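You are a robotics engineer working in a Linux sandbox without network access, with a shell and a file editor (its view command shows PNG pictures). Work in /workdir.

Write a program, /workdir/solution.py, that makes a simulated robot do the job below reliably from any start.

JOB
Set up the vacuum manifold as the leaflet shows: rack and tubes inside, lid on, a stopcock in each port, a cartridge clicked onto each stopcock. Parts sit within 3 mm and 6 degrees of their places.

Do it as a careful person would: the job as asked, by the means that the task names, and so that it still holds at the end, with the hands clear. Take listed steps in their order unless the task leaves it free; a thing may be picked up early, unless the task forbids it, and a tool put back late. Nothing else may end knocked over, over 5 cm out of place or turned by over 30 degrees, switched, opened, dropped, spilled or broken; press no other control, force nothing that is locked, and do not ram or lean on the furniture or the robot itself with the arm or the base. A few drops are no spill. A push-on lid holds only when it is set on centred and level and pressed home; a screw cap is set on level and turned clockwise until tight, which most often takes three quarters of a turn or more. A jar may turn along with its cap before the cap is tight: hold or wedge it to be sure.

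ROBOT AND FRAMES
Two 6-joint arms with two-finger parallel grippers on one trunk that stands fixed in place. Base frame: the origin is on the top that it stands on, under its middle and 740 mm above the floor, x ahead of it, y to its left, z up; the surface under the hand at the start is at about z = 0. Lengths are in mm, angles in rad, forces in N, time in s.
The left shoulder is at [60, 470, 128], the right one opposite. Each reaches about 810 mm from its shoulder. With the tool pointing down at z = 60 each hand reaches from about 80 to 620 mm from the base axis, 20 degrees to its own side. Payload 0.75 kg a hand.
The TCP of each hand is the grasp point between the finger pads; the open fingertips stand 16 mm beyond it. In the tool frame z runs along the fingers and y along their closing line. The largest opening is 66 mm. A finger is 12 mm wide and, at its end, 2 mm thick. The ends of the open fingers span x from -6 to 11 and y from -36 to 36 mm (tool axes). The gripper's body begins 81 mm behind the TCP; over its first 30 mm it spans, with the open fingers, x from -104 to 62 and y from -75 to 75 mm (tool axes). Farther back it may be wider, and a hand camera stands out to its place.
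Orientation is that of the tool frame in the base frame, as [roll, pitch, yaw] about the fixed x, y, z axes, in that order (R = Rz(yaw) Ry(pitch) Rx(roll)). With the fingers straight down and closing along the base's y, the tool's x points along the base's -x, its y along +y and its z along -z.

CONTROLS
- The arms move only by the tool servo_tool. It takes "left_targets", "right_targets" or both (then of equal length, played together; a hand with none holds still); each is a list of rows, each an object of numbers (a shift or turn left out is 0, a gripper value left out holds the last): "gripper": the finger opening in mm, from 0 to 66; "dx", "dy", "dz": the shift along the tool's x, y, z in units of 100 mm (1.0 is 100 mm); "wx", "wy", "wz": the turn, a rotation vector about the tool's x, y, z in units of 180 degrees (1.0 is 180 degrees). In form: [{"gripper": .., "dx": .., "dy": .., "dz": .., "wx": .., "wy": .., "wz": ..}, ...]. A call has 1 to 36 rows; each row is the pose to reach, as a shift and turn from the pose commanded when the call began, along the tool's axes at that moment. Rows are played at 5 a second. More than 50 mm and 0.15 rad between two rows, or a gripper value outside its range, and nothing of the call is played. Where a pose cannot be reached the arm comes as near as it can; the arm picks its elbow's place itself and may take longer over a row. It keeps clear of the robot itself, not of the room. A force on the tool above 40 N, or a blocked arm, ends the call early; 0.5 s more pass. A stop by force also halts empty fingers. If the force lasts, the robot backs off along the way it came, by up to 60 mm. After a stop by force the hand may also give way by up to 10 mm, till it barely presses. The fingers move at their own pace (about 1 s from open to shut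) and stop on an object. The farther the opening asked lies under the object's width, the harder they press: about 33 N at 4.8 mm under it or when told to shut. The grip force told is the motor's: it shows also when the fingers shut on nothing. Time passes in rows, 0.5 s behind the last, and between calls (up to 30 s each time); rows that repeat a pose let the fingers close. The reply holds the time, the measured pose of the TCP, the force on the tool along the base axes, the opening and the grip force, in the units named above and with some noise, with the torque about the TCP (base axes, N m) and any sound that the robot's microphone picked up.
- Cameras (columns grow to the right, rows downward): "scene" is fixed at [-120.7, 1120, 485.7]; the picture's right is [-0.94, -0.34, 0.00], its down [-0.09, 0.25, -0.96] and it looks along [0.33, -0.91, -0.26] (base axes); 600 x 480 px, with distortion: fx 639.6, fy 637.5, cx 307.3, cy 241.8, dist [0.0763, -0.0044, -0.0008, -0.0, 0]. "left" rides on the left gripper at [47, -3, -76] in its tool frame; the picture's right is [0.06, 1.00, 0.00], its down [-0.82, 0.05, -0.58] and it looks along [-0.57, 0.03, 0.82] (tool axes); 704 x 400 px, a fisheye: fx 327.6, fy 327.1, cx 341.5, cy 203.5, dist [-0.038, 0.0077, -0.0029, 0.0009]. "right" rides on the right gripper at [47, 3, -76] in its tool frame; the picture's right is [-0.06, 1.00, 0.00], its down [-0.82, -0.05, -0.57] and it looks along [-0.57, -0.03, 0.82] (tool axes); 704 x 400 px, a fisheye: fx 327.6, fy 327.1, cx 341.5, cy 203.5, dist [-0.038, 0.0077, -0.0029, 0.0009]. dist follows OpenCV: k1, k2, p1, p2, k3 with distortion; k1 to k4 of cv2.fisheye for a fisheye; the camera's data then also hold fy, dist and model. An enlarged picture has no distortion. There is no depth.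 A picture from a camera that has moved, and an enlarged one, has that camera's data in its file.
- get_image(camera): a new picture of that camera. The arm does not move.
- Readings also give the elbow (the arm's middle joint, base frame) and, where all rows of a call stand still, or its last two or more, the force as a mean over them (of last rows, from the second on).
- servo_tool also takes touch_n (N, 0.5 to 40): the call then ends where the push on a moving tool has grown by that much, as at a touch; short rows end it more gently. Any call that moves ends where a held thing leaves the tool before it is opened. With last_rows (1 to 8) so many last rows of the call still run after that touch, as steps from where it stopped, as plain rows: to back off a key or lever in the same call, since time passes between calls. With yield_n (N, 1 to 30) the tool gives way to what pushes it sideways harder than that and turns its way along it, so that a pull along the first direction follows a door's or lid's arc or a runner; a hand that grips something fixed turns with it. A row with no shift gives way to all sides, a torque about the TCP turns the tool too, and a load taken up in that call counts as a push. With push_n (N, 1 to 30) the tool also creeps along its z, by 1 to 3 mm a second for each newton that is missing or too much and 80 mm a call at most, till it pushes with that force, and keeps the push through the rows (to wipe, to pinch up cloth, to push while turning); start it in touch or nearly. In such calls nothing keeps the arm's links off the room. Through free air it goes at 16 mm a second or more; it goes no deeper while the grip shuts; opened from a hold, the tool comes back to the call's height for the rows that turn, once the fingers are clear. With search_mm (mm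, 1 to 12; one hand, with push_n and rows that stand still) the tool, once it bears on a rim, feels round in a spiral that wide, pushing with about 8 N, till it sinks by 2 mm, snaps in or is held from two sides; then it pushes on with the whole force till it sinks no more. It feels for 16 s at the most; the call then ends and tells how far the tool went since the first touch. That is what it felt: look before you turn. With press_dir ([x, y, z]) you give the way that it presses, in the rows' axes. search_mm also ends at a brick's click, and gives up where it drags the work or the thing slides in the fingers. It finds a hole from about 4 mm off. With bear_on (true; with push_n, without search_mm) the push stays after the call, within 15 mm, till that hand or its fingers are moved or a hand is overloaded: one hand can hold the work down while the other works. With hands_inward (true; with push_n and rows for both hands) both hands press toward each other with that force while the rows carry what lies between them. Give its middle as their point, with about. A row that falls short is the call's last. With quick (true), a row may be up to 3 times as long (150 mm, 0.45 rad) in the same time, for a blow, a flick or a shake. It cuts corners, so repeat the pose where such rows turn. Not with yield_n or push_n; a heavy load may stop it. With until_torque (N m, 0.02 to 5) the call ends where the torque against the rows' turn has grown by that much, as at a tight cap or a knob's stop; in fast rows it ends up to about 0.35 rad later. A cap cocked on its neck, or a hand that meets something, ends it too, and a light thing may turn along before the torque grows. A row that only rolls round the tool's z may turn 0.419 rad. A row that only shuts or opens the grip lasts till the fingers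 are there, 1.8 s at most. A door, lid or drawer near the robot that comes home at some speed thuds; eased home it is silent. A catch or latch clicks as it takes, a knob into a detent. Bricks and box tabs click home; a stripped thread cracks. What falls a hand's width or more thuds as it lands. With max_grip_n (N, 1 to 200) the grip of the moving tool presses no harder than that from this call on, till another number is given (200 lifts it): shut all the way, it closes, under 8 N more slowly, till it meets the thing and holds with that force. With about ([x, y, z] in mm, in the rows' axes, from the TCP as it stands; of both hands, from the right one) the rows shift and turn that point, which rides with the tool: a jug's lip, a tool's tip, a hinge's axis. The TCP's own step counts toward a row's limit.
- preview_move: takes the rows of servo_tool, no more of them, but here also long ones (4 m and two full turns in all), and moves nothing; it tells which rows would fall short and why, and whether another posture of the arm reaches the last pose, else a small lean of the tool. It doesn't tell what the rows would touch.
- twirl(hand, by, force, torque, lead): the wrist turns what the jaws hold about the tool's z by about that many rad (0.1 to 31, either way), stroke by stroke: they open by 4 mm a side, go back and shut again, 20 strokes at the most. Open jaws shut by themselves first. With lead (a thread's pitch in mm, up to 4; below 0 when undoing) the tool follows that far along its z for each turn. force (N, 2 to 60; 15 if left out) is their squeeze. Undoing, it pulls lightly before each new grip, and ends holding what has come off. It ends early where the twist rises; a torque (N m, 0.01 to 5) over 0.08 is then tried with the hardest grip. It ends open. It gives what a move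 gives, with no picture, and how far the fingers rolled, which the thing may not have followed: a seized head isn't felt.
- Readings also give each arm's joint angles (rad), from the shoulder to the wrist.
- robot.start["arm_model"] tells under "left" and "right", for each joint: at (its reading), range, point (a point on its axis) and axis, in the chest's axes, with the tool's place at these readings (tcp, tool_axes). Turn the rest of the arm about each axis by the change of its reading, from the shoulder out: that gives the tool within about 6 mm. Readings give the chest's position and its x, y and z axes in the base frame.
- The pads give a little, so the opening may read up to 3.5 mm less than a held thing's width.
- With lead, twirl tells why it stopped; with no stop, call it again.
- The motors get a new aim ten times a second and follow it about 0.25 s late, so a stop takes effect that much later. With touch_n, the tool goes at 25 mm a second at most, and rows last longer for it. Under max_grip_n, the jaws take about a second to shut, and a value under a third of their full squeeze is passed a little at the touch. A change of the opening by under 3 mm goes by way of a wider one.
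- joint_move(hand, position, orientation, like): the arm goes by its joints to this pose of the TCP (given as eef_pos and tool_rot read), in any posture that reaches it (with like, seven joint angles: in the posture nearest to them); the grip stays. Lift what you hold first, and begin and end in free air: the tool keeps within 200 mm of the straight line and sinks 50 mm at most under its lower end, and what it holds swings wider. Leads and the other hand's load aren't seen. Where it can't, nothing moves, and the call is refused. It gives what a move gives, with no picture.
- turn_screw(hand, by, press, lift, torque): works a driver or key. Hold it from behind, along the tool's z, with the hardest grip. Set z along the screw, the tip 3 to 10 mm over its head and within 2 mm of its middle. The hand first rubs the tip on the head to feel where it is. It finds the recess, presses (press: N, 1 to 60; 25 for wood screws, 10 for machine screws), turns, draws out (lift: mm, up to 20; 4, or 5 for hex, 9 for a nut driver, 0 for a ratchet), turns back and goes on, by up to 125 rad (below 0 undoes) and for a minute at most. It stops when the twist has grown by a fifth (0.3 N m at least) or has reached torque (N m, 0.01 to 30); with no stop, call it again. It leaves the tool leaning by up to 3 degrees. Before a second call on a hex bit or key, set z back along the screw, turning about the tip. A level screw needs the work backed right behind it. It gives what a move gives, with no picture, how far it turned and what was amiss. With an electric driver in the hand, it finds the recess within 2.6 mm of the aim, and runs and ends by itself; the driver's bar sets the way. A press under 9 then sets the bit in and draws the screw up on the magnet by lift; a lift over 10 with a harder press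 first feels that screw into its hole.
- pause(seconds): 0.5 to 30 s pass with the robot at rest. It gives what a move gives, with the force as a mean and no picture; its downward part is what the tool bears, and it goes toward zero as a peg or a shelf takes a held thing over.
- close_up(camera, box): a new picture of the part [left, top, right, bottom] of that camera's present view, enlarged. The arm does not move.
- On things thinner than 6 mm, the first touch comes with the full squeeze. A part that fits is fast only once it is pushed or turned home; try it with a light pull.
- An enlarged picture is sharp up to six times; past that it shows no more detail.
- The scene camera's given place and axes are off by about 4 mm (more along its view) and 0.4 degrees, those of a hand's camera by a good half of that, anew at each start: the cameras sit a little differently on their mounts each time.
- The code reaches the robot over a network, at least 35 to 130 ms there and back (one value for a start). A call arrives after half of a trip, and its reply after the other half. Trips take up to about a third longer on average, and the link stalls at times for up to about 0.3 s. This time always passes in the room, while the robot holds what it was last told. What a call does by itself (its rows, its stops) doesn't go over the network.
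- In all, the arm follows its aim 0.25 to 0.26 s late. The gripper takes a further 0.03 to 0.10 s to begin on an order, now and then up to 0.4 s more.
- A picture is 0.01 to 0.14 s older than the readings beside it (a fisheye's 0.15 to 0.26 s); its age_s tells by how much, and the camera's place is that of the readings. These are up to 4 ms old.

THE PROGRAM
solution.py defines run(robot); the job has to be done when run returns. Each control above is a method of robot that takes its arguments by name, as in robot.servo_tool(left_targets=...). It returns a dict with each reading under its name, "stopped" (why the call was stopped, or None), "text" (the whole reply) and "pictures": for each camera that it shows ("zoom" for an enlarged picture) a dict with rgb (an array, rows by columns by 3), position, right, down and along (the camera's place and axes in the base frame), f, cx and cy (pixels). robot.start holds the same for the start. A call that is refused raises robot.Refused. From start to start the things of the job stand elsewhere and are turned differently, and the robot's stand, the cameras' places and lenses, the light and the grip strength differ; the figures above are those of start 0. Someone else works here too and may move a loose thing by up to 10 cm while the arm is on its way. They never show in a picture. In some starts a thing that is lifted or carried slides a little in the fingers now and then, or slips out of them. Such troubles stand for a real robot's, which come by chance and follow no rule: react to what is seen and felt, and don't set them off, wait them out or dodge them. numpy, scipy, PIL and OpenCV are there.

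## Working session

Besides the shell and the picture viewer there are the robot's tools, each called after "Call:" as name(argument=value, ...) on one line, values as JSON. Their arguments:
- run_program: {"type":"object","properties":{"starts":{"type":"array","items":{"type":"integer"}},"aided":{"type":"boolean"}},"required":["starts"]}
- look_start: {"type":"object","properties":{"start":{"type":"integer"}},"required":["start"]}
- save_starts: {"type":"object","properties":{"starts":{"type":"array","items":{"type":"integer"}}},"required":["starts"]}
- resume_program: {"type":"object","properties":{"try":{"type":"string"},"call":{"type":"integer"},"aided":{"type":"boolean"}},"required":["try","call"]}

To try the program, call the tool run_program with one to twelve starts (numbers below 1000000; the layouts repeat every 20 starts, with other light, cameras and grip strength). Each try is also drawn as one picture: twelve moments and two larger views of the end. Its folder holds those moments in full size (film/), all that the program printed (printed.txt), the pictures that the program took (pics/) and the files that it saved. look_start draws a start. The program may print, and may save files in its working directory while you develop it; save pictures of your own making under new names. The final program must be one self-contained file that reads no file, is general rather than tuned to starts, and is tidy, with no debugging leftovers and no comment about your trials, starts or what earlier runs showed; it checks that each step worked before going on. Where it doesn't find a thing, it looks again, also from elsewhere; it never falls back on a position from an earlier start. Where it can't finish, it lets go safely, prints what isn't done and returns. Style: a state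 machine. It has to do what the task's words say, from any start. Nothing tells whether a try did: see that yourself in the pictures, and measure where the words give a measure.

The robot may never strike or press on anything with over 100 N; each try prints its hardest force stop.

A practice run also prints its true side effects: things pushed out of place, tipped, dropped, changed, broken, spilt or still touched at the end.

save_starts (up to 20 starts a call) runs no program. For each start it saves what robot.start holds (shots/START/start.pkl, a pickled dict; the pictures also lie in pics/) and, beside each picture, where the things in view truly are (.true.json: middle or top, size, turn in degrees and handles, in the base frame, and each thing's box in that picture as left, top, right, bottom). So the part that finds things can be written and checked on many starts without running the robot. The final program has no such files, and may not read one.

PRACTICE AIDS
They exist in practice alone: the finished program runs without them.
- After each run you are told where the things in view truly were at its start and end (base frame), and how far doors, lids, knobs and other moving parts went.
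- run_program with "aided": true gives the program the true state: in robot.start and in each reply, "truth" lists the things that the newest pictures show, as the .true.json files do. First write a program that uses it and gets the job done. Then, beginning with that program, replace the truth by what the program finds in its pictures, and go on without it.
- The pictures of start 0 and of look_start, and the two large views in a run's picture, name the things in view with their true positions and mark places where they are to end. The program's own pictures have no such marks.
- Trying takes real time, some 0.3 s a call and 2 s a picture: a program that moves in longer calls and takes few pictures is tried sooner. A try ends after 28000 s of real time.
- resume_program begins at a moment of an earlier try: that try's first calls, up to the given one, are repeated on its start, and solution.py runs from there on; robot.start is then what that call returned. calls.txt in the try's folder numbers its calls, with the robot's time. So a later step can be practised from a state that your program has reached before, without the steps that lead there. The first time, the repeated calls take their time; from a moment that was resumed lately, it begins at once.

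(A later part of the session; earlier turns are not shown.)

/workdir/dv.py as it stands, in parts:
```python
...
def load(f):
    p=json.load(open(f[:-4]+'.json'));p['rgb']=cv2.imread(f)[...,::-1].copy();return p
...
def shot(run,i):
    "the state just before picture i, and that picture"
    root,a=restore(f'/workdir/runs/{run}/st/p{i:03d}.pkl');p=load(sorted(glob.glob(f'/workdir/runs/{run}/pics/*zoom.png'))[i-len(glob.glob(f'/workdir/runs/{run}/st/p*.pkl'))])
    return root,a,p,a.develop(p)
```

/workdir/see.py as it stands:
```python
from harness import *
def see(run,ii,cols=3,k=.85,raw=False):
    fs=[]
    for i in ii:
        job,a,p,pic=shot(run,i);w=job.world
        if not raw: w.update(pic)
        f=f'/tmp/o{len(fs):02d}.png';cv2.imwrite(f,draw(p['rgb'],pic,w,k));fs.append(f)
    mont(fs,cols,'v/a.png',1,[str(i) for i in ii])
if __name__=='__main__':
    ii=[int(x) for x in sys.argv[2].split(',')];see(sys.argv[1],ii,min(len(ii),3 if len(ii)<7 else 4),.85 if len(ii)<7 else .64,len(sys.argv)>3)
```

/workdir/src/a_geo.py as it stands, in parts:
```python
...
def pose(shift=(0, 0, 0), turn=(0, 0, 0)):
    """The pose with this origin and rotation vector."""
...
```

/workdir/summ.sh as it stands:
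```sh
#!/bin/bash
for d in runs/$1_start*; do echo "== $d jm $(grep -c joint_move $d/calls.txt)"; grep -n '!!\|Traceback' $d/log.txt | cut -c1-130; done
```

Call:
run_program(starts=[208,209,210,211,212,213,214,218], aided=true)

```text
start 208: the program ran to its end; ended at 1274 s after 583 calls; force stops 0; side effects: none; picture: runs/049_start208/film.png
truly, at the start (base frame, mm): vacuum tank middle [417.0, -35.0, 61.0], turned -18.0 degrees; collection rack middle [277.0, 233.0, 52.0], turned -96.0 degrees; collection tube middle [398.0, 284.0, 49.0], turned -96.0 degrees; collection tube middle [392.0, 222.0, 49.0], turned -96.0 degrees; collection tube middle [386.0, 160.0, 49.0], turned -96.0 degrees; collection tube middle [482.0, 276.0, 49.0], turned -96.0 degrees; collection tube middle [476.0, 214.0, 49.0], turned -96.0 degrees; collection tube middle [470.0, 152.0, 49.0], turned -96.0 degrees; manifold lid middle [295.0, -330.0, 24.0], turned -90.0 degrees; stopcock middle [456.0, -411.0, 9.0], turned 107.0 degrees; stopcock middle [166.0, -278.0, 19.0], turned -64.0 degrees; stopcock middle [315.0, -181.0, 19.0], turned 62.0 degrees; stopcock middle [247.0, 52.0, 19.0], turned 129.0 degrees; stopcock middle [376.0, -199.0, 19.0], turned 40.0 degrees; stopcock middle [474.0, -317.0, 23.0], turned -100.0 degrees; extraction cartridge middle [540.0, -323.0, 12.0], turned 180.0 degrees
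truly, at the end (base frame, mm): vacuum tank middle [417.0, -35.0, 61.0], turned -18.0 degrees; collection rack middle [420.0, -25.0, 63.0], turned -18.0 degrees; collection tube middle [399.0, -19.0, 64.0], turned -118.0 degrees; collection tube middle [371.0, -9.0, 64.0], turned -107.0 degrees; collection tube middle [342.0, -1.0, 64.0], turned -107.0 degrees; collection tube middle [499.0, -51.0, 64.0], turned -128.0 degrees; collection tube middle [470.0, -41.0, 64.0], turned -127.0 degrees; collection tube middle [442.0, -33.0, 64.0], turned 21.0 degrees; manifold lid middle [420.0, -26.0, 134.0], turned -18.0 degrees; stopcock middle [496.0, -55.0, 151.0], turned -18.0 degrees; stopcock middle [499.0, -86.0, 135.0], turned 118.0 degrees; stopcock middle [397.0, -23.0, 151.0], turned -17.0 degrees; stopcock middle [340.0, -4.0, 151.0], turned -23.0 degrees; stopcock middle [369.0, -13.0, 151.0], turned -19.0 degrees; stopcock middle [468.0, -46.0, 151.0], turned -18.0 degrees; extraction cartridge middle [539.0, -324.0, 13.0], turned 180.0 degrees
cpu 98 [1, 6, 1, 5, 0] troubles 3

start 209: the program ran to its end; ended at 1216 s after 579 calls; force stops 0; side effects: none; picture: runs/049_start209/film.png
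truly, at the start (base frame, mm): vacuum tank middle [240.0, -11.0, 61.0], turned -67.0 degrees; collection rack middle [198.0, 261.0, 52.0], turned -89.0 degrees; collection tube middle [313.0, 324.0, 49.0], turned -89.0 degrees; collection tube middle [313.0, 262.0, 49.0], turned -89.0 degrees; collection tube middle [314.0, 200.0, 49.0], turned -89.0 degrees; collection tube middle [398.0, 325.0, 49.0], turned -89.0 degrees; collection tube middle [398.0, 263.0, 49.0], turned -89.0 degrees; collection tube middle [399.0, 201.0, 49.0], turned -89.0 degrees; manifold lid middle [195.0, -280.0, 24.0], turned -90.0 degrees; stopcock middle [546.0, -286.0, 19.0], turned -16.0 degrees; stopcock middle [466.0, -465.0, 19.0], turned -73.0 degrees; stopcock middle [358.0, 12.0, 19.0], turned -1.0 degrees; stopcock middle [432.0, -175.0, 9.0], turned -77.0 degrees; stopcock middle [274.0, -282.0, 23.0], turned 64.0 degrees; stopcock middle [367.0, -72.0, 19.0], turned -144.0 degrees; extraction cartridge middle [277.0, -237.0, 12.0], turned 145.0 degrees
truly, at the end (base frame, mm): vacuum tank middle [190.0, -8.0, 61.0], turned -68.0 degrees; collection rack middle [200.0, -3.0, 63.0], turned -67.0 degrees; collection tube middle [221.0, -52.0, 64.0], turned -157.0 degrees; collection tube middle [191.0, 17.0, 64.0], turned -157.0 degrees; collection tube middle [168.0, 73.0, 64.0], turned -157.0 degrees; collection tube middle [232.0, -80.0, 64.0], turned -157.0 degrees; collection tube middle [209.0, -24.0, 64.0], turned -157.0 degrees; collection tube middle [180.0, 45.0, 64.0], turned -157.0 degrees; manifold lid middle [199.0, -3.0, 134.0], turned -68.0 degrees; stopcock middle [226.0, -81.0, 151.0], turned -69.0 degrees; stopcock middle [187.0, 15.0, 151.0], turned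 -68.0 degrees; stopcock middle [203.0, -25.0, 151.0], turned -70.0 degrees; stopcock middle [163.0, 71.0, 151.0], turned -67.0 degrees; stopcock middle [175.0, 43.0, 151.0], turned -67.0 degrees; stopcock middle [215.0, -53.0, 151.0], turned -67.0 degrees; extraction cartridge middle [230.0, -79.0, 198.0], turned 12.0 degrees
cpu 83 [1, 6, 1, 6, 6] troubles 0

start 210: the program ran to its end; ended at 1250 s after 623 calls; force stops 0; side effects: none; picture: runs/049_start210/film.png
truly, at the start (base frame, mm): vacuum tank middle [335.0, -5.0, 61.0], turned -90.0 degrees; collection rack middle [191.0, 291.0, 52.0], turned -99.0 degrees; collection tube middle [314.0, 333.0, 49.0], turned -99.0 degrees; collection tube middle [304.0, 272.0, 49.0], turned -99.0 degrees; collection tube middle [294.0, 211.0, 49.0], turned -99.0 degrees; collection tube middle [398.0, 320.0, 49.0], turned -99.0 degrees; collection tube middle [388.0, 258.0, 49.0], turned -99.0 degrees; collection tube middle [378.0, 197.0, 49.0], turned -99.0 degrees; manifold lid middle [245.0, -280.0, 24.0], turned -90.0 degrees; stopcock middle [490.0, -343.0, 23.0], turned -118.0 degrees; stopcock middle [248.0, 44.0, 19.0], turned 92.0 degrees; stopcock middle [97.0, -59.0, 19.0], turned -159.0 degrees; stopcock middle [319.0, -482.0, 19.0], turned 83.0 degrees; stopcock middle [563.0, -253.0, 19.0], turned 58.0 degrees; stopcock middle [476.0, -272.0, 23.0], turned 107.0 degrees; extraction cartridge middle [406.0, -141.0, 8.0], turned -90.0 degrees
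truly, at the end (base frame, mm): vacuum tank middle [335.0, -5.0, 61.0], turned -90.0 degrees; collection rack middle [344.0, -7.0, 63.0], turned 90.0 degrees; collection tube middle [344.0, -29.0, 64.0], turned 159.0 degrees; collection tube middle [344.0, 16.0, 64.0], turned -155.0 degrees; collection tube middle [344.0, 45.0, 64.0], turned -160.0 degrees; collection tube middle [344.0, -89.0, 64.0], turned 0.0 degrees; collection tube middle [344.0, 76.0, 64.0], turned -153.0 degrees; collection tube middle [344.0, -58.0, 64.0], turned -10.0 degrees; manifold lid middle [344.0, -6.0, 134.0], turned 90.0 degrees; stopcock middle [340.0, -88.0, 151.0], turned -89.0 degrees; stopcock middle [340.0, 76.0, 151.0], turned -91.0 degrees; stopcock middle [340.0, 46.0, 151.0], turned -91.0 degrees; stopcock middle [340.0, 16.0, 151.0], turned -90.0 degrees; stopcock middle [340.0, -28.0, 151.0], turned -90.0 degrees; stopcock middle [340.0, -58.0, 151.0], turned -89.0 degrees; extraction cartridge middle [344.0, 46.0, 198.0], turned -120.0 degrees
cpu 85 [1, 6, 1, 6, 6] troubles 1

start 211: the program ran to its end; ended at 1284 s after 622 calls; force stops 0; side effects: none; picture: runs/049_start211/film.png
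truly, at the start (base frame, mm): vacuum tank middle [335.0, -5.0, 61.0], turned -90.0 degrees; collection rack middle [184.0, 254.0, 52.0], turned -108.0 degrees; collection tube middle [306.0, 318.0, 49.0], turned -93.0 degrees; collection tube middle [303.0, 256.0, 49.0], turned -93.0 degrees; collection tube middle [299.0, 194.0, 49.0], turned -93.0 degrees; collection tube middle [391.0, 313.0, 49.0], turned -93.0 degrees; collection tube middle [387.0, 251.0, 49.0], turned -93.0 degrees; collection tube middle [384.0, 189.0, 49.0], turned -93.0 degrees; manifold lid middle [245.0, -280.0, 24.0], turned -90.0 degrees; stopcock middle [414.0, -242.0, 23.0], turned 127.0 degrees; stopcock middle [176.0, 77.0, 19.0], turned -139.0 degrees; stopcock middle [333.0, -148.0, 19.0], turned -128.0 degrees; stopcock middle [477.0, -92.0, 19.0], turned 8.0 degrees; stopcock middle [407.0, -142.0, 19.0], turned -111.0 degrees; stopcock middle [499.0, -382.0, 23.0], turned -167.0 degrees; extraction cartridge middle [216.0, -73.0, 9.0], turned -119.0 degrees
truly, at the end (base frame, mm): vacuum tank middle [335.0, -5.0, 61.0], turned -90.0 degrees; collection rack middle [344.0, -4.0, 63.0], turned 90.0 degrees; collection tube middle [345.0, 77.0, 64.0], turned -162.0 degrees; collection tube middle [344.0, 48.0, 64.0], turned 180.0 degrees; collection tube middle [344.0, -86.0, 64.0], turned 0.0 degrees; collection tube middle [344.0, -56.0, 64.0], turned -180.0 degrees; collection tube middle [344.0, 19.0, 64.0], turned -179.0 degrees; collection tube middle [344.0, -27.0, 64.0], turned 170.0 degrees; manifold lid middle [346.0, -6.0, 134.0], turned 90.0 degrees; stopcock middle [342.0, 16.0, 151.0], turned -89.0 degrees; stopcock middle [342.0, 77.0, 151.0], turned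 -90.0 degrees; stopcock middle [342.0, -88.0, 151.0], turned -90.0 degrees; stopcock middle [342.0, 47.0, 151.0], turned -89.0 degrees; stopcock middle [342.0, -27.0, 151.0], turned -89.0 degrees; stopcock middle [342.0, -58.0, 151.0], turned -89.0 degrees; extraction cartridge middle [346.0, 47.0, 198.0], turned -95.0 degrees
cpu 91 [1, 6, 1, 6, 6] troubles 2

start 212: the program ran to its end; ended at 1297 s after 623 calls; force stops 0; side effects: none; picture: runs/049_start212/film.png
truly, at the start (base frame, mm): vacuum tank middle [290.0, -43.0, 61.0], turned 16.0 degrees; collection rack middle [181.0, 186.0, 52.0], turned -85.0 degrees; collection tube middle [289.0, 259.0, 49.0], turned -85.0 degrees; collection tube middle [295.0, 197.0, 49.0], turned -85.0 degrees; collection tube middle [301.0, 135.0, 49.0], turned -85.0 degrees; collection tube middle [374.0, 267.0, 49.0], turned -85.0 degrees; collection tube middle [380.0, 205.0, 49.0], turned -85.0 degrees; collection tube middle [386.0, 144.0, 49.0], turned -85.0 degrees; manifold lid middle [245.0, -330.0, 24.0], turned -90.0 degrees; stopcock middle [561.0, -531.0, 19.0], turned 140.0 degrees; stopcock middle [518.0, -344.0, 19.0], turned 115.0 degrees; stopcock middle [395.0, -165.0, 19.0], turned -117.0 degrees; stopcock middle [403.0, -411.0, 23.0], turned -147.0 degrees; stopcock middle [97.0, -283.0, 19.0], turned 34.0 degrees; stopcock middle [256.0, -502.0, 19.0], turned 48.0 degrees; extraction cartridge middle [316.0, -323.0, 13.0], turned 11.0 degrees
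truly, at the end (base frame, mm): vacuum tank middle [290.0, -43.0, 61.0], turned 16.0 degrees; collection rack middle [288.0, -34.0, 63.0], turned 16.0 degrees; collection tube middle [338.0, -19.0, 64.0], turned -44.0 degrees; collection tube middle [267.0, -40.0, 64.0], turned -75.0 degrees; collection tube middle [208.0, -56.0, 64.0], turned -75.0 degrees; collection tube middle [367.0, -12.0, 64.0], turned -58.0 degrees; collection tube middle [238.0, -47.0, 64.0], turned -74.0 degrees; collection tube middle [308.0, -29.0, 64.0], turned -65.0 degrees; manifold lid middle [287.0, -34.0, 134.0], turned 16.0 degrees; stopcock middle [209.0, -60.0, 151.0], turned 16.0 degrees; stopcock middle [238.0, -52.0, 151.0], turned 14.0 degrees; stopcock middle [309.0, -32.0, 151.0], turned 13.0 degrees; stopcock middle [338.0, -24.0, 151.0], turned 16.0 degrees; stopcock middle [267.0, -44.0, 151.0], turned 16.0 degrees; stopcock middle [367.0, -16.0, 151.0], turned 16.0 degrees; extraction cartridge middle [266.0, -40.0, 198.0], turned 38.0 degrees
cpu 81 [1, 6, 1, 6, 6] troubles 0

start 213: the program ran to its end; ended at 1375 s after 657 calls; force stops 0; side effects: none; picture: runs/049_start213/film.png
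truly, at the start (base frame, mm): vacuum tank middle [322.0, 14.0, 61.0], turned -94.0 degrees; collection rack middle [250.0, 270.0, 52.0], turned -90.0 degrees; collection tube middle [365.0, 332.0, 49.0], turned -90.0 degrees; collection tube middle [365.0, 270.0, 49.0], turned -90.0 degrees; collection tube middle [365.0, 208.0, 49.0], turned -90.0 degrees; collection tube middle [450.0, 332.0, 49.0], turned -90.0 degrees; collection tube middle [450.0, 270.0, 49.0], turned -90.0 degrees; collection tube middle [450.0, 208.0, 49.0], turned -90.0 degrees; manifold lid middle [245.0, -280.0, 24.0], turned -90.0 degrees; stopcock middle [249.0, -142.0, 19.0], turned 177.0 degrees; stopcock middle [314.0, -199.0, 23.0], turned -32.0 degrees; stopcock middle [205.0, -18.0, 19.0], turned -165.0 degrees; stopcock middle [330.0, -235.0, 23.0], turned -167.0 degrees; stopcock middle [431.0, -46.0, 19.0], turned 41.0 degrees; stopcock middle [663.0, -280.0, 19.0], turned 76.0 degrees; extraction cartridge middle [537.0, -303.0, 9.0], turned 2.0 degrees
truly, at the end (base frame, mm): vacuum tank middle [322.0, 14.0, 61.0], turned -94.0 degrees; collection rack middle [332.0, 12.0, 63.0], turned -94.0 degrees; collection tube middle [333.0, 35.0, 64.0], turned 176.0 degrees; collection tube middle [328.0, -40.0, 64.0], turned 176.0 degrees; collection tube middle [339.0, 94.0, 64.0], turned -174.0 degrees; collection tube middle [325.0, -70.0, 64.0], turned -4.0 degrees; collection tube middle [330.0, -10.0, 64.0], turned -4.0 degrees; collection tube middle [335.0, 65.0, 64.0], turned 176.0 degrees; manifold lid middle [332.0, 13.0, 134.0], turned 86.0 degrees; stopcock middle [326.0, -9.0, 151.0], turned -95.0 degrees; stopcock middle [324.0, -39.0, 151.0], turned -93.0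 degrees; stopcock middle [334.0, 95.0, 151.0], turned -94.0 degrees; stopcock middle [322.0, -69.0, 151.0], turned -95.0 degrees; stopcock middle [332.0, 65.0, 151.0], turned -95.0 degrees; stopcock middle [329.0, 35.0, 151.0], turned -94.0 degrees; extraction cartridge middle [330.0, -9.0, 198.0], turned -110.0 degrees
cpu 101 [1, 6, 1, 6, 6] troubles 1

start 214: the program ran to its end; ended at 1214 s after 593 calls; force stops 0; side effects: none; picture: runs/049_start214/film.png
truly, at the start (base frame, mm): vacuum tank middle [266.0, -10.0, 61.0], turned 166.0 degrees; collection rack middle [180.0, 247.0, 52.0], turned -85.0 degrees; collection tube middle [290.0, 318.0, 49.0], turned -85.0 degrees; collection tube middle [295.0, 257.0, 49.0], turned -85.0 degrees; collection tube middle [300.0, 195.0, 49.0], turned -85.0 degrees; collection tube middle [374.0, 326.0, 49.0], turned -85.0 degrees; collection tube middle [379.0, 264.0, 49.0], turned -85.0 degrees; collection tube middle [385.0, 202.0, 49.0], turned -85.0 degrees; manifold lid middle [245.0, -280.0, 24.0], turned -90.0 degrees; stopcock middle [285.0, -435.0, 19.0], turned -139.0 degrees; stopcock middle [417.0, -143.0, 19.0], turned 127.0 degrees; stopcock middle [487.0, -20.0, 19.0], turned -136.0 degrees; stopcock middle [391.0, -193.0, 23.0], turned -6.0 degrees; stopcock middle [521.0, -343.0, 19.0], turned 34.0 degrees; stopcock middle [392.0, -250.0, 11.0], turned -144.0 degrees; extraction cartridge middle [86.0, -225.0, 9.0], turned -122.0 degrees
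truly, at the end (base frame, mm): vacuum tank middle [266.0, -10.0, 61.0], turned 166.0 degrees; collection rack middle [263.0, -20.0, 63.0], turned -15.0 degrees; collection tube middle [243.0, -15.0, 64.0], turned -105.0 degrees; collection tube middle [314.0, -34.0, 64.0], turned -105.0 degrees; collection tube middle [185.0, 1.0, 64.0], turned -105.0 degrees; collection tube middle [343.0, -41.0, 64.0], turned -114.0 degrees; collection tube middle [284.0, -26.0, 64.0], turned -95.0 degrees; collection tube middle [213.0, -8.0, 64.0], turned -105.0 degrees; manifold lid middle [264.0, -21.0, 134.0], turned -14.0 degrees; stopcock middle [215.0, -4.0, 151.0], turned 166.0 degrees; stopcock middle [345.0, -37.0, 151.0], turned 167.0 degrees; stopcock middle [316.0, -30.0, 151.0], turned 165.0 degrees; stopcock middle [244.0, -11.0, 151.0], turned 166.0 degrees; stopcock middle [185.0, 3.0, 151.0], turned 165.0 degrees; stopcock middle [287.0, -22.0, 151.0], turned 166.0 degrees; extraction cartridge middle [214.0, -8.0, 198.0], turned 22.0 degrees
cpu 75 [1, 6, 1, 6, 6] troubles 0

start 218: the program ran to its end; ended at 864 s after 464 calls; force stops 22, the hardest at 61 N; side effects: spe lid is still touched; picture: runs/049_start218/film.png
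truly, at the start (base frame, mm): vacuum tank middle [182.0, 7.0, 61.0], turned -109.0 degrees; collection rack middle [178.0, 280.0, 52.0], turned -78.0 degrees; collection tube middle [265.0, 332.0, 49.0], turned -90.0 degrees; collection tube middle [265.0, 270.0, 49.0], turned -90.0 degrees; collection tube middle [265.0, 208.0, 49.0], turned -90.0 degrees; collection tube middle [350.0, 332.0, 49.0], turned -90.0 degrees; collection tube middle [350.0, 270.0, 49.0], turned -90.0 degrees; collection tube middle [350.0, 208.0, 49.0], turned -90.0 degrees; manifold lid middle [145.0, -280.0, 24.0], turned -90.0 degrees; stopcock middle [556.0, -276.0, 19.0], turned 0.0 degrees; stopcock middle [327.0, -25.0, 19.0], turned 117.0 degrees; stopcock middle [324.0, 61.0, 19.0], turned -133.0 degrees; stopcock middle [347.0, -523.0, 19.0], turned 67.0 degrees; stopcock middle [395.0, -249.0, 23.0], turned 76.0 degrees; stopcock middle [7.0, -294.0, 19.0], turned -145.0 degrees; extraction cartridge middle [290.0, -358.0, 12.0], turned 177.0 degrees
truly, at the end (base frame, mm): vacuum tank middle [157.0, -129.0, 61.0], turned -117.0 degrees; collection rack middle [168.0, -134.0, 63.0], turned -118.0 degrees; collection tube middle [178.0, -115.0, 64.0], turned 152.0 degrees; collection tube middle [158.0, -154.0, 64.0], turned 152.0 degrees; collection tube middle [192.0, -88.0, 64.0], turned 152.0 degrees; collection tube middle [130.0, -208.0, 64.0], turned 141.0 degrees; collection tube middle [207.0, -62.0, 64.0], turned 141.0 degrees; collection tube middle [144.0, -181.0, 64.0], turned 152.0 degrees; manifold lid middle [158.0, -243.0, 144.0], turned -109.0 degrees; stopcock middle [556.0, -276.0, 19.0], turned 0.0 degrees; stopcock middle [327.0, -25.0, 19.0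], turned 117.0 degrees; stopcock middle [324.0, 61.0, 19.0], turned -133.0 degrees; stopcock middle [347.0, -523.0, 19.0], turned 67.0 degrees; stopcock middle [368.0, -268.0, 9.0], turned 174.0 degrees; stopcock middle [7.0, -294.0, 19.0], turned -145.0 degrees; extraction cartridge middle [318.0, -418.0, 13.0], turned -170.0 degrees
cpu 61 [1, 6, 0, 0, 0] troubles 23
```

```bash
cd /workdir; ./summ.sh 049
```

```text
== runs/049_start208 jm 9
141:!! miss: the stopcock did not show where it was
194:!! close_in: the stopcock is not in front of the fingers
200:!! miss: the stopcock did not show where it was
322:!! not done: 1 of 6 stopcock(s) not seen in place
323:!! not done: 6 of 6 cartridge(s) not seen in place
== runs/049_start209 jm 2
== runs/049_start210 jm 4
33:!! carry: the left arm stopped: stopped in row 8 (left hand): the held thing left the tool; the commanded pose is now the measu
148:!! the lid did not go in
== runs/049_start211 jm 6
153:!! miss: the stopcock did not show where it was
250:!! miss: the cartridge did not show where it was
== runs/049_start212 jm 2
== runs/049_start213 jm 4
23:!! miss: the rack did not show where it was
72:!! the tube did not go in
== runs/049_start214 jm 2
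== runs/049_start218 jm 23
162:!! the lid did not go in
167:!! the lid did not go in
172:!! the lid did not go in
173:!! jammed: taking it out for a new approach
179:!! carry: the right arm stopped: stopped in row 10 (right hand): the force on the tool passed its limit at 54 N (the readings 
188:!! carry: the right arm stopped: stopped in row 4 (right hand): the force on the tool passed its limit at 58 N (the readings a
197:!! carry: the right arm stopped: stopped in row 4 (right hand): the force on the tool passed its limit at 46 N (the readings a
206:!! carry: the right arm stopped: stopped in row 3 (right hand): the force on the tool passed its limit at 52 N (the readings a
215:!! carry: the right arm stopped: stopped in row 9 (right hand): the force on the tool passed its limit at 46 N (the readings a
224:!! carry: the right arm stopped: stopped in row 7 (right hand): the force on the tool passed its limit at 47 N (the readings a
233:!! carry: the right arm stopped: stopped in row 11 (right hand): the force on the tool passed its limit at 48 N (the readings 
242:!! carry: the right arm stopped: stopped in row 3 (right hand): the force on the tool passed its limit at 48 N (the readings a
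251:!! carry: the right arm stopped: stopped in row 3 (right hand): the force on the tool passed its limit at 40 N (the readings a
260:!! carry: the right arm stopped: stopped in row 3 (right hand): the force on the tool passed its limit at 47 N (the readings a
269:!! carry: the right arm stopped: stopped in row 3 (right hand): the force on the tool passed its limit at 40 N (the readings a
278:!! carry: the right arm stopped: stopped in row 3 (right hand): the force on the tool passed its limit at 48 N (the readings a
287:!! carry: the right arm stopped: stopped in row 9 (right hand): the force on the tool passed its limit at 49 N (the readings a
296:!! carry: the right arm stopped: stopped in row 7 (right hand): the force on the tool passed its limit at 52 N (the readings a
305:!! carry: the right arm stopped: stopped in row 5 (right hand): the force on the tool passed its limit at 58 N (the readings a
314:!! carry: the right arm stopped: stopped in row 4 (right hand): the force on the tool passed its limit at 47 N (the readings a
324:!! carry: the right arm stopped: stopped in row 4 (right hand): the force on the tool passed its limit at 46 N (the readings a
334:!! carry: the right arm stopped: stopped in row 3 (right hand): the force on the tool passed its limit at 47 N (the readings a
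344:!! carry: the right arm stopped: stopped in row 3 (right hand): the force on the tool passed its limit at 61 N (the readings a
349:!! set_down: the right arm stopped: stopped in row 10 (right hand): the force on the tool passed its limit at 42 N (the readin
354:!! set_down: the right arm stopped: stopped in row 9 (right hand): the force on the tool passed its limit at 45 N (the reading
359:!! set_down: the right arm stopped: stopped in row 10 (right hand): the force on the tool passed its limit at 44 N (the readin
361:!! not done: 1 of 1 lid(s) not seen in place
362:!! not done: 6 of 6 stopcock(s) not seen in place
363:!! not done: 6 of 6 cartridge(s) not seen in place
```

```bash
cd /workdir; grep -v "TEXT.*head pan" runs/049_start218/log.txt | cut -c1-230 | sed -n 118,185p
```

```text
c256 p89 545s right (-0.0 -0.1 0.1)(0.1 0.1 -0.0) 
c257 p89 548s press (0.0 -0.3 0.1)(0.1 0.1 -0.0) rack*+10 tube+9 tube+10 tube+9 tank+8 tube+9 tT+8 tube+9 stopc+7
c260 p90 553s release (0.7 -0.2 0.0)(0.2 -0.1 -0.0) 
c262 p90 553s check (0.1 -0.4 0.4)(0.0 0.0 -0.0) rack+10 tube+9 tank+8 tube+9 tube+10 tube+9 tube+9
c263 p91 553s choose 
c263 p91 557s inspect tank-7(c0.3l0.7s1) rack+10 tube+7 tube+9 tube+9 tube+9 tube+9 tube+9 pT+8 lid+10 stopc+8
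c266 p92 557s choose 
c266 p92 560s inspect tank+7 rack+10 lid+8 tube+9 tube+9 tube+9 tube+9 tube+10 tube+9 stopc+8 stopc+9
c268 p93 560s choose == lid at (145.0 -280.7 23.9) right cost 3.0 tilt 0 seat (0.0 0.0 114.0) 
c268 p93 571s approach (1.3 0.4 71.1)(0.0 -0.2 0.1) gap 41.8 lid+9 cartr+9 tank+6
c273 p94 573s close_in (-0.3 -0.5 25.8)(0.1 0.0 -0.2) gap 41.8 lid+9 cartr+9 tank+6
c275 p95 578s grasp (0.5 0.0 0.5)(-0.0 0.0 -0.2) gap 31.5 
c277 p95 583s lift (-7.4 -0.7 0.5)(0.4 -16.2 0.2) gap 31.5 lid*+8 rack+7 tank+9 cartr+9
c279 p96 586s carry (0.1 5.0 19.0)(11.3 0.4 0.3) lid*+9 cartr+9 tank+7
c281 p97 591s lay (0.7 -0.5 -0.3)(0.1 0.2 0.0) 
c282 p97 595s release (0.9 -0.7 -0.0)(-0.1 0.0 -0.2) 
c284 p97 595s check (-0.1 -0.9 -0.5)(0.1 0.1 -0.1) lid+9 cartr+9
c285 p98 595s choose == lid at (145.3 -281.7 23.1) right cost 3.0 tilt 0 seat (0.0 0.0 114.0) 
c285 p98 602s approach (0.5 0.6 70.0)(-0.1 0.0 0.0) gap 41.7 lid+9 cartr+9 tank+6
c290 p99 604s close_in (-0.8 -0.2 25.7)(-0.1 0.1 0.0) gap 41.7 lid+9 cartr+9 tank+6
c292 p100 609s grasp (1.1 0.0 0.2)(-0.0 0.1 0.1) gap 31.4 
c294 p100 614s lift (-7.7 -0.7 -0.5)(0.5 -16.3 0.2) gap 31.4 lid*+9 rack+7 tank+9 cartr+9
c296 p101 617s carry (-1.0 5.1 18.2)(10.6 0.1 -0.0) lid*+9 cartr+8 tank+7 rack+7
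c298 p102 621s lay (0.3 -0.5 -0.2)(0.0 -0.1 -0.0) 
c299 p102 626s release (0.3 -0.4 -0.1)(0.0 -0.1 -0.0) 
c301 p102 626s check (-0.3 -1.3 -0.1)(0.2 0.0 -0.1) lid+9 cartr+9
c302 p103 626s choose == lid at (144.9 -283.3 23.3) right cost 3.1 tilt 0 seat (0.0 0.0 114.0) 
c302 p103 632s approach (0.9 0.7 69.8)(0.0 0.0 0.2) gap 41.7 lid+9 cartr+9 tank+6 rack+6
c306 p104 634s close_in (0.4 0.0 24.9)(0.1 0.2 0.2) gap 41.7 lid+9 cartr+9 tank+6
c308 p105 639s grasp (1.4 0.0 0.6)(-0.1 0.3 0.3) gap 31.3 
c310 p105 644s lift (-6.7 -0.7 0.5)(0.5 -16.0 0.2) gap 31.3 lid*-5(c0.5l0.3s2) rack-4(c0.4l0.5s0) cartr+10 lid*+9 rack+8 tank+8 cartr+9
c313 p107 647s carry (1.3 5.8 19.5)(11.4 0.1 -0.1) lid*+9 cartr+9 tank+7 rack+7
c315 p108 652s lay (0.1 -0.2 0.8)(0.0 -0.1 -0.1) 
c316 p108 657s release (0.1 -0.1 0.9)(0.0 -0.1 -0.1) 
c318 p108 657s check (-0.7 -0.4 0.1)(0.1 0.0 -0.3) lid+9 cartr+9
c319 p109 657s choose == lid at (144.2 -284.0 23.4) right cost 3.1 tilt 0 seat (0.0 0.0 114.0) 
c319 p109 663s approach (2.3 0.2 70.3)(-0.2 0.4 -0.2) gap 41.6 lid+9 cartr+9 tank+6 rack+6
c323 p110 666s close_in (0.0 -1.2 25.9)(0.2 0.2 -0.0) gap 41.6 lid+9 cartr+9 tank+6 rack+6
c325 p111 671s grasp (0.8 0.0 0.8)(-0.1 0.1 0.2) gap 31.7 
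c327 p111 675s lift (0.8 0.0 0.8)(-0.1 0.1 0.2) gap 31.7 lid*-5(c0.5l0.2s3) rack-4(c0.4l0.5s0) tank-3(c0.3l0.5s0) cartr+10 lid*-5(c0.5l0.3s3) rack-5(c0.5l0.6s0) tank-4(c0.4l0.6s0) cartr+10
c330 p113 689s carry (7.0 3.8 28.8)(3.1 1.9 -1.5) lid*-3(c0.3l0.2s4) rack+6 tank+7 tube+8 lid*+9 rack+9 tank+8 lid*+9
c337 p116 692s align (-5.0 0.4 3.6)(0.0 2.4 -0.4) lid*+8 stopc+7
c339 p117 702s insert (-6.3 0.0 3.2)(-0.1 3.1 -0.6) 
c343 p117 706s press (-5.6 0.3 3.6)(0.0 2.5 -0.4) lid*+8 stopc+8
!! the lid did not go in
c346 p118 706s jammed 
c346 p118 708s align (-5.9 0.2 3.2)(-0.1 2.4 -0.4) lid*+8 stopc+8
c348 p119 718s insert (-6.9 0.1 3.1)(-0.0 2.6 -0.2) 
c352 p119 722s press (-6.1 -0.0 3.1)(-0.0 2.8 -0.4) lid*+7 stopc+8
!! the lid did not go in
c355 p120 722s jammed 
c355 p120 724s align (-5.6 -0.3 3.1)(-0.0 2.4 -0.4) lid*+8 stopc+7
c357 p121 734s insert (-5.0 0.2 3.2)(-0.1 2.0 -0.0) 
c361 p121 738s press (-4.4 -0.0 3.0)(-0.1 2.5 -0.2) lid*+8 stopc+8
!! the lid did not go in
!! jammed: taking it out for a new approach
c364 p122 738s jammed 
c364 p122 739s recover 
c365 p122 741s lift (-8.8 -0.8 -1.6)(0.8 -20.6 0.0) gap 31.7 lid*+8 stopc+7
    STOP stopped in row 10 (right hand): the force on the tool passed its limit at 54 N (the readings are from after the stop); the commanded pose is now the m
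    TEXT 369 stops so far: 1, the hardest at 54 N | stopped in row 10 (right hand): the force on the tool passed its limit at 54 N (the readings are from after the stop); the commanded pose is now the measured one
!! carry: the right arm stopped: stopped in row 10 (right hand): the force on the tool passed its limit at 54 N (the readings are from after the stop); the commanded pose is now the measured one
c367 p123 745s carry (21.1 147.6 108.0)(11.9 -2.7 -22.5) 
    TEXT 370 stops so far: 1, the hardest at 54 N
c369 p123 746s recover 
    TEXT 371 stops so far: 1, the hardest at 54 N
c370 p123 749s lift (-8.8 -0.8 -1.6)(0.8 -20.6 0.0) gap 31.8 lid*-4(c0.4l0.2s8) pT-2(c0.2l0.1s0) lid*-6(c0.6l0.2s5) pT-2(c0.2l0.1s0)
    TEXT 374 stops so far: 1, the hardest at 54 N
```

View /workdir/runs/049_start218/film.png

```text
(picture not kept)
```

```bash
cd /workdir; cat > q.py <<'E'
from harness import *
run=sys.argv[1]
for i in range(int(sys.argv[2]),int(sys.argv[3])):
    tr=pickle.load(open(f'runs/{run}/st/t{i:03d}.pkl','rb'));job,a,p,pic=shot(run,i)
    t=job.world.the(sys.argv[4])
    print(i,[ {k:v for k,v in x.items() if k in('centre','yaw','tilt')} for x in tr if sys.argv[4] in x['name']],'est',t.middle,round(np.arccos(t.pose[2,2])/DEG,1),'tool tilt',round(np.arccos(-a.pose[2,2])/DEG,1),a.pose[:3,3],a.q)
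E
OMP_NUM_THREADS=1 python q.py 049_start218 93 124 lid; SRC=/workdir/snap/049 python see.py 049_start218 94,95,96,97,111,113,115,116
```

```text
93 [{'centre': [145.0, -280.0, 24.0], 'yaw': -90.0, 'tilt': 0}] est [ 145.03 -280.67   23.86] 0.1 tool tilt 0.2 [ 145.95 -278.57  111.73] [ 1.15 -0.42  2.38  0.    1.18 -0.42]
94 [{'centre': [145.0, -280.0, 24.0], 'yaw': -90.0, 'tilt': 0}] est [ 145.4  -280.72   23.69] 0.0 tool tilt 0.2 [ 145.09 -277.98   66.55] [ 1.15 -0.33  2.48  0.    0.99 -0.42]
95 [{'centre': [145.0, -279.0, 67.0], 'yaw': -91.0, 'tilt': 16}] est [ 144.39 -281.85   67.47] 0.3 tool tilt 0.3 [ 144.51 -278.35   84.96] [ 1.15 -0.37  2.44  0.    1.07 -0.41]
96 [{'centre': [145.0, -279.0, 43.0], 'yaw': -90.0, 'tilt': 11}] est [ 145.68 -280.97   42.81] 0.1 tool tilt 16.2 [ 145.3  -274.73   60.07] [ 1.24 -0.11  2.33 -0.09  1.19 -0.3 ]
97 [{'centre': [145.0, -281.0, 24.0], 'yaw': -90.0, 'tilt': 0}] est [ 146.29 -281.36   23.61] 0.1 tool tilt 29.8 [ 143.24 -261.96   77.06] [ 1.3   0.05  2.14 -0.12  1.46 -0.23]
98 [{'centre': [145.0, -281.0, 24.0], 'yaw': -90.0, 'tilt': 0}] est [ 145.3  -281.68   23.14] 0.2 tool tilt 0.2 [ 145.3  -279.22  110.42] [ 1.15 -0.42  2.39  0.    1.17 -0.42]
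99 [{'centre': [145.0, -281.0, 24.0], 'yaw': -90.0, 'tilt': 0}] est [ 145.23 -281.81   23.26] 0.2 tool tilt 0.1 [ 144.81 -280.35   65.88] [ 1.15 -0.34  2.49  0.    0.99 -0.42]
100 [{'centre': [145.0, -280.0, 67.0], 'yaw': -90.0, 'tilt': 16}] est [ 144.87 -283.61   66.67] 0.5 tool tilt 0.4 [ 144.99 -279.52   83.87] [ 1.15 -0.37  2.45  0.01  1.07 -0.43]
101 [{'centre': [144.0, -280.0, 42.0], 'yaw': -90.0, 'tilt': 10}] est [ 144.21 -281.51   41.55] 0.3 tool tilt 15.9 [ 143.84 -275.89   57.98] [ 1.24 -0.11  2.34 -0.09  1.18 -0.29]
102 [{'centre': [145.0, -283.0, 24.0], 'yaw': -90.0, 'tilt': 0}] est [ 145.42 -282.34   23.41] 0.1 tool tilt 26.4 [ 144.68 -255.58   79.68] [ 1.3   0.02  2.14 -0.12  1.42 -0.23]
103 [{'centre': [145.0, -283.0, 24.0], 'yaw': -90.0, 'tilt': 0}] est [ 144.87 -283.3    23.33] 0.3 tool tilt 0.3 [ 145.91 -280.9   110.54] [ 1.14 -0.43  2.39  0.01  1.17 -0.43]
104 [{'centre': [145.0, -283.0, 24.0], 'yaw': -90.0, 'tilt': 0}] est [ 144.79 -283.52   23.4 ] 0.2 tool tilt 0.4 [ 145.25 -280.07   65.52] [ 1.14 -0.34  2.49  0.01  0.98 -0.43]
105 [{'centre': [144.0, -282.0, 67.0], 'yaw': -90.0, 'tilt': 16}] est [ 143.97 -285.24   66.75] 0.4 tool tilt 0.4 [ 144.09 -281.06   84.39] [ 1.15 -0.38  2.46  0.01  1.07 -0.43]
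106 [{'centre': [144.0, -282.0, 67.0], 'yaw': -90.0, 'tilt': 16}] est [ 144.09 -285.22   66.78] 0.4 tool tilt 0.4 [ 144.21 -281.04   84.42] [ 1.14 -0.38  2.46  0.01  1.07 -0.43]
107 [{'centre': [146.0, -281.0, 43.0], 'yaw': -90.0, 'tilt': 11}] est [ 146.21 -283.     43.23] 0.3 tool tilt 15.7 [ 145.83 -276.26   60.33] [ 1.23 -0.12  2.34 -0.09  1.19 -0.29]
108 [{'centre': [144.0, -283.0, 24.0], 'yaw': -90.0, 'tilt': 0}] est [ 144.93 -283.66   24.16] 0.2 tool tilt 27.0 [ 144.41 -254.11   81.01] [ 1.3   0.03  2.13 -0.12  1.44 -0.22]
109 [{'centre': [144.0, -283.0, 24.0], 'yaw': -90.0, 'tilt': 0}] est [ 144.24 -283.96   23.37] 0.3 tool tilt 0.2 [ 143.86 -281.19  111.04] [ 1.15 -0.43  2.4   0.    1.18 -0.41]
110 [{'centre': [144.0, -283.0, 24.0], 'yaw': -90.0, 'tilt': 0}] est [ 144.02 -284.05   23.42] 0.2 tool tilt 0.5 [ 143.28 -281.36   66.26] [ 1.15 -0.35  2.5   0.01  0.99 -0.42]
111 [{'centre': [144.0, -283.0, 67.0], 'yaw': -91.0, 'tilt': 16}] est [ 143.38 -286.23   66.98] 0.3 tool tilt 0.3 [ 143.52 -282.52   84.81] [ 1.15 -0.39  2.46  0.01  1.07 -0.42]
112 [{'centre': [144.0, -283.0, 67.0], 'yaw': -91.0, 'tilt': 17}] est [ 143.33 -286.24   66.99] 0.3 tool tilt 0.3 [ 143.46 -282.51   84.82] [ 1.15 -0.39  2.46  0.    1.07 -0.42]
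113 [{'centre': [181.0, -31.0, 260.0], 'yaw': -96.0, 'tilt': 43}] est [179.68 -35.77 260.47] 35.9 tool tilt 35.9 [189.7 -32.9 275.4] [ 1.05  0.54  0.75  0.64  2.05 -0.43]
114 [{'centre': [238.0, -73.0, 244.0], 'yaw': -97.0, 'tilt': 56}] est [237.59 -76.51 244.12] 44.9 tool tilt 45.0 [226.33 -72.85 257.91] [ 1.51  0.15  1.48 -0.79  1.51  0.5 ]
115 [{'centre': [192.0, -4.0, 163.0], 'yaw': -111.0, 'tilt': 3}] est [192.14  -5.2  162.69] 3.5 tool tilt 17.8 [193.25   1.38 180.13] [ 1.3   0.84  0.43 -0.02  2.18  0.09]
116 [{'centre': [194.0, 8.0, 138.0], 'yaw': -110.0, 'tilt': 2}] est [193.9    6.77 137.26] 1.3 tool tilt 18.2 [195.8   13.21 154.51] [1.29 0.93 0.35 0.03 2.18 0.07]
117 [{'centre': [194.0, 8.0, 138.0], 'yaw': -110.0, 'tilt': 2}] est [193.96   7.3  137.48] 2.6 tool tilt 18.1 [195.85  13.62 154.07] [1.29 0.93 0.36 0.03 2.17 0.07]
118 [{'centre': [194.0, 9.0, 138.0], 'yaw': -110.0, 'tilt': 2}] est [193.97   7.6  137.21] 2.5 tool tilt 18.0 [195.88  13.9  153.7 ] [1.29 0.93 0.36 0.03 2.17 0.07]
119 [{'centre': [194.0, 9.0, 138.0], 'yaw': -110.0, 'tilt': 2}] est [193.8    7.76 137.08] 2.9 tool tilt 17.6 [195.66  13.95 153.6 ] [1.29 0.9  0.41 0.03 2.14 0.07]
120 [{'centre': [193.0, 9.0, 138.0], 'yaw': -110.0, 'tilt': 2}] est [193.41   7.57 137.02] 2.3 tool tilt 18.0 [195.34  13.86 153.43] [1.29 0.92 0.37 0.03 2.16 0.07]
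121 [{'centre': [193.0, 8.0, 138.0], 'yaw': -110.0, 'tilt': 2}] est [193.25   6.25 136.95] 2.5 tool tilt 17.9 [195.16  12.5  153.26] [1.29 0.9  0.42 0.03 2.13 0.07]
122 [{'centre': [192.0, 8.0, 138.0], 'yaw': -109.0, 'tilt': 2}] est [192.69   6.94 137.16] 2.1 tool tilt 18.3 [194.68  13.27 153.33] [1.29 0.92 0.37 0.04 2.17 0.07]
123 [{'centre': [167.0, -129.0, 153.0], 'yaw': -117.0, 'tilt': 3}] est [ 163.83 -136.25  150.12] 12.2 tool tilt 8.5 [ 165.13 -132.81  166.47] [1.25 0.09 1.67 0.03 1.52 0.09]
```

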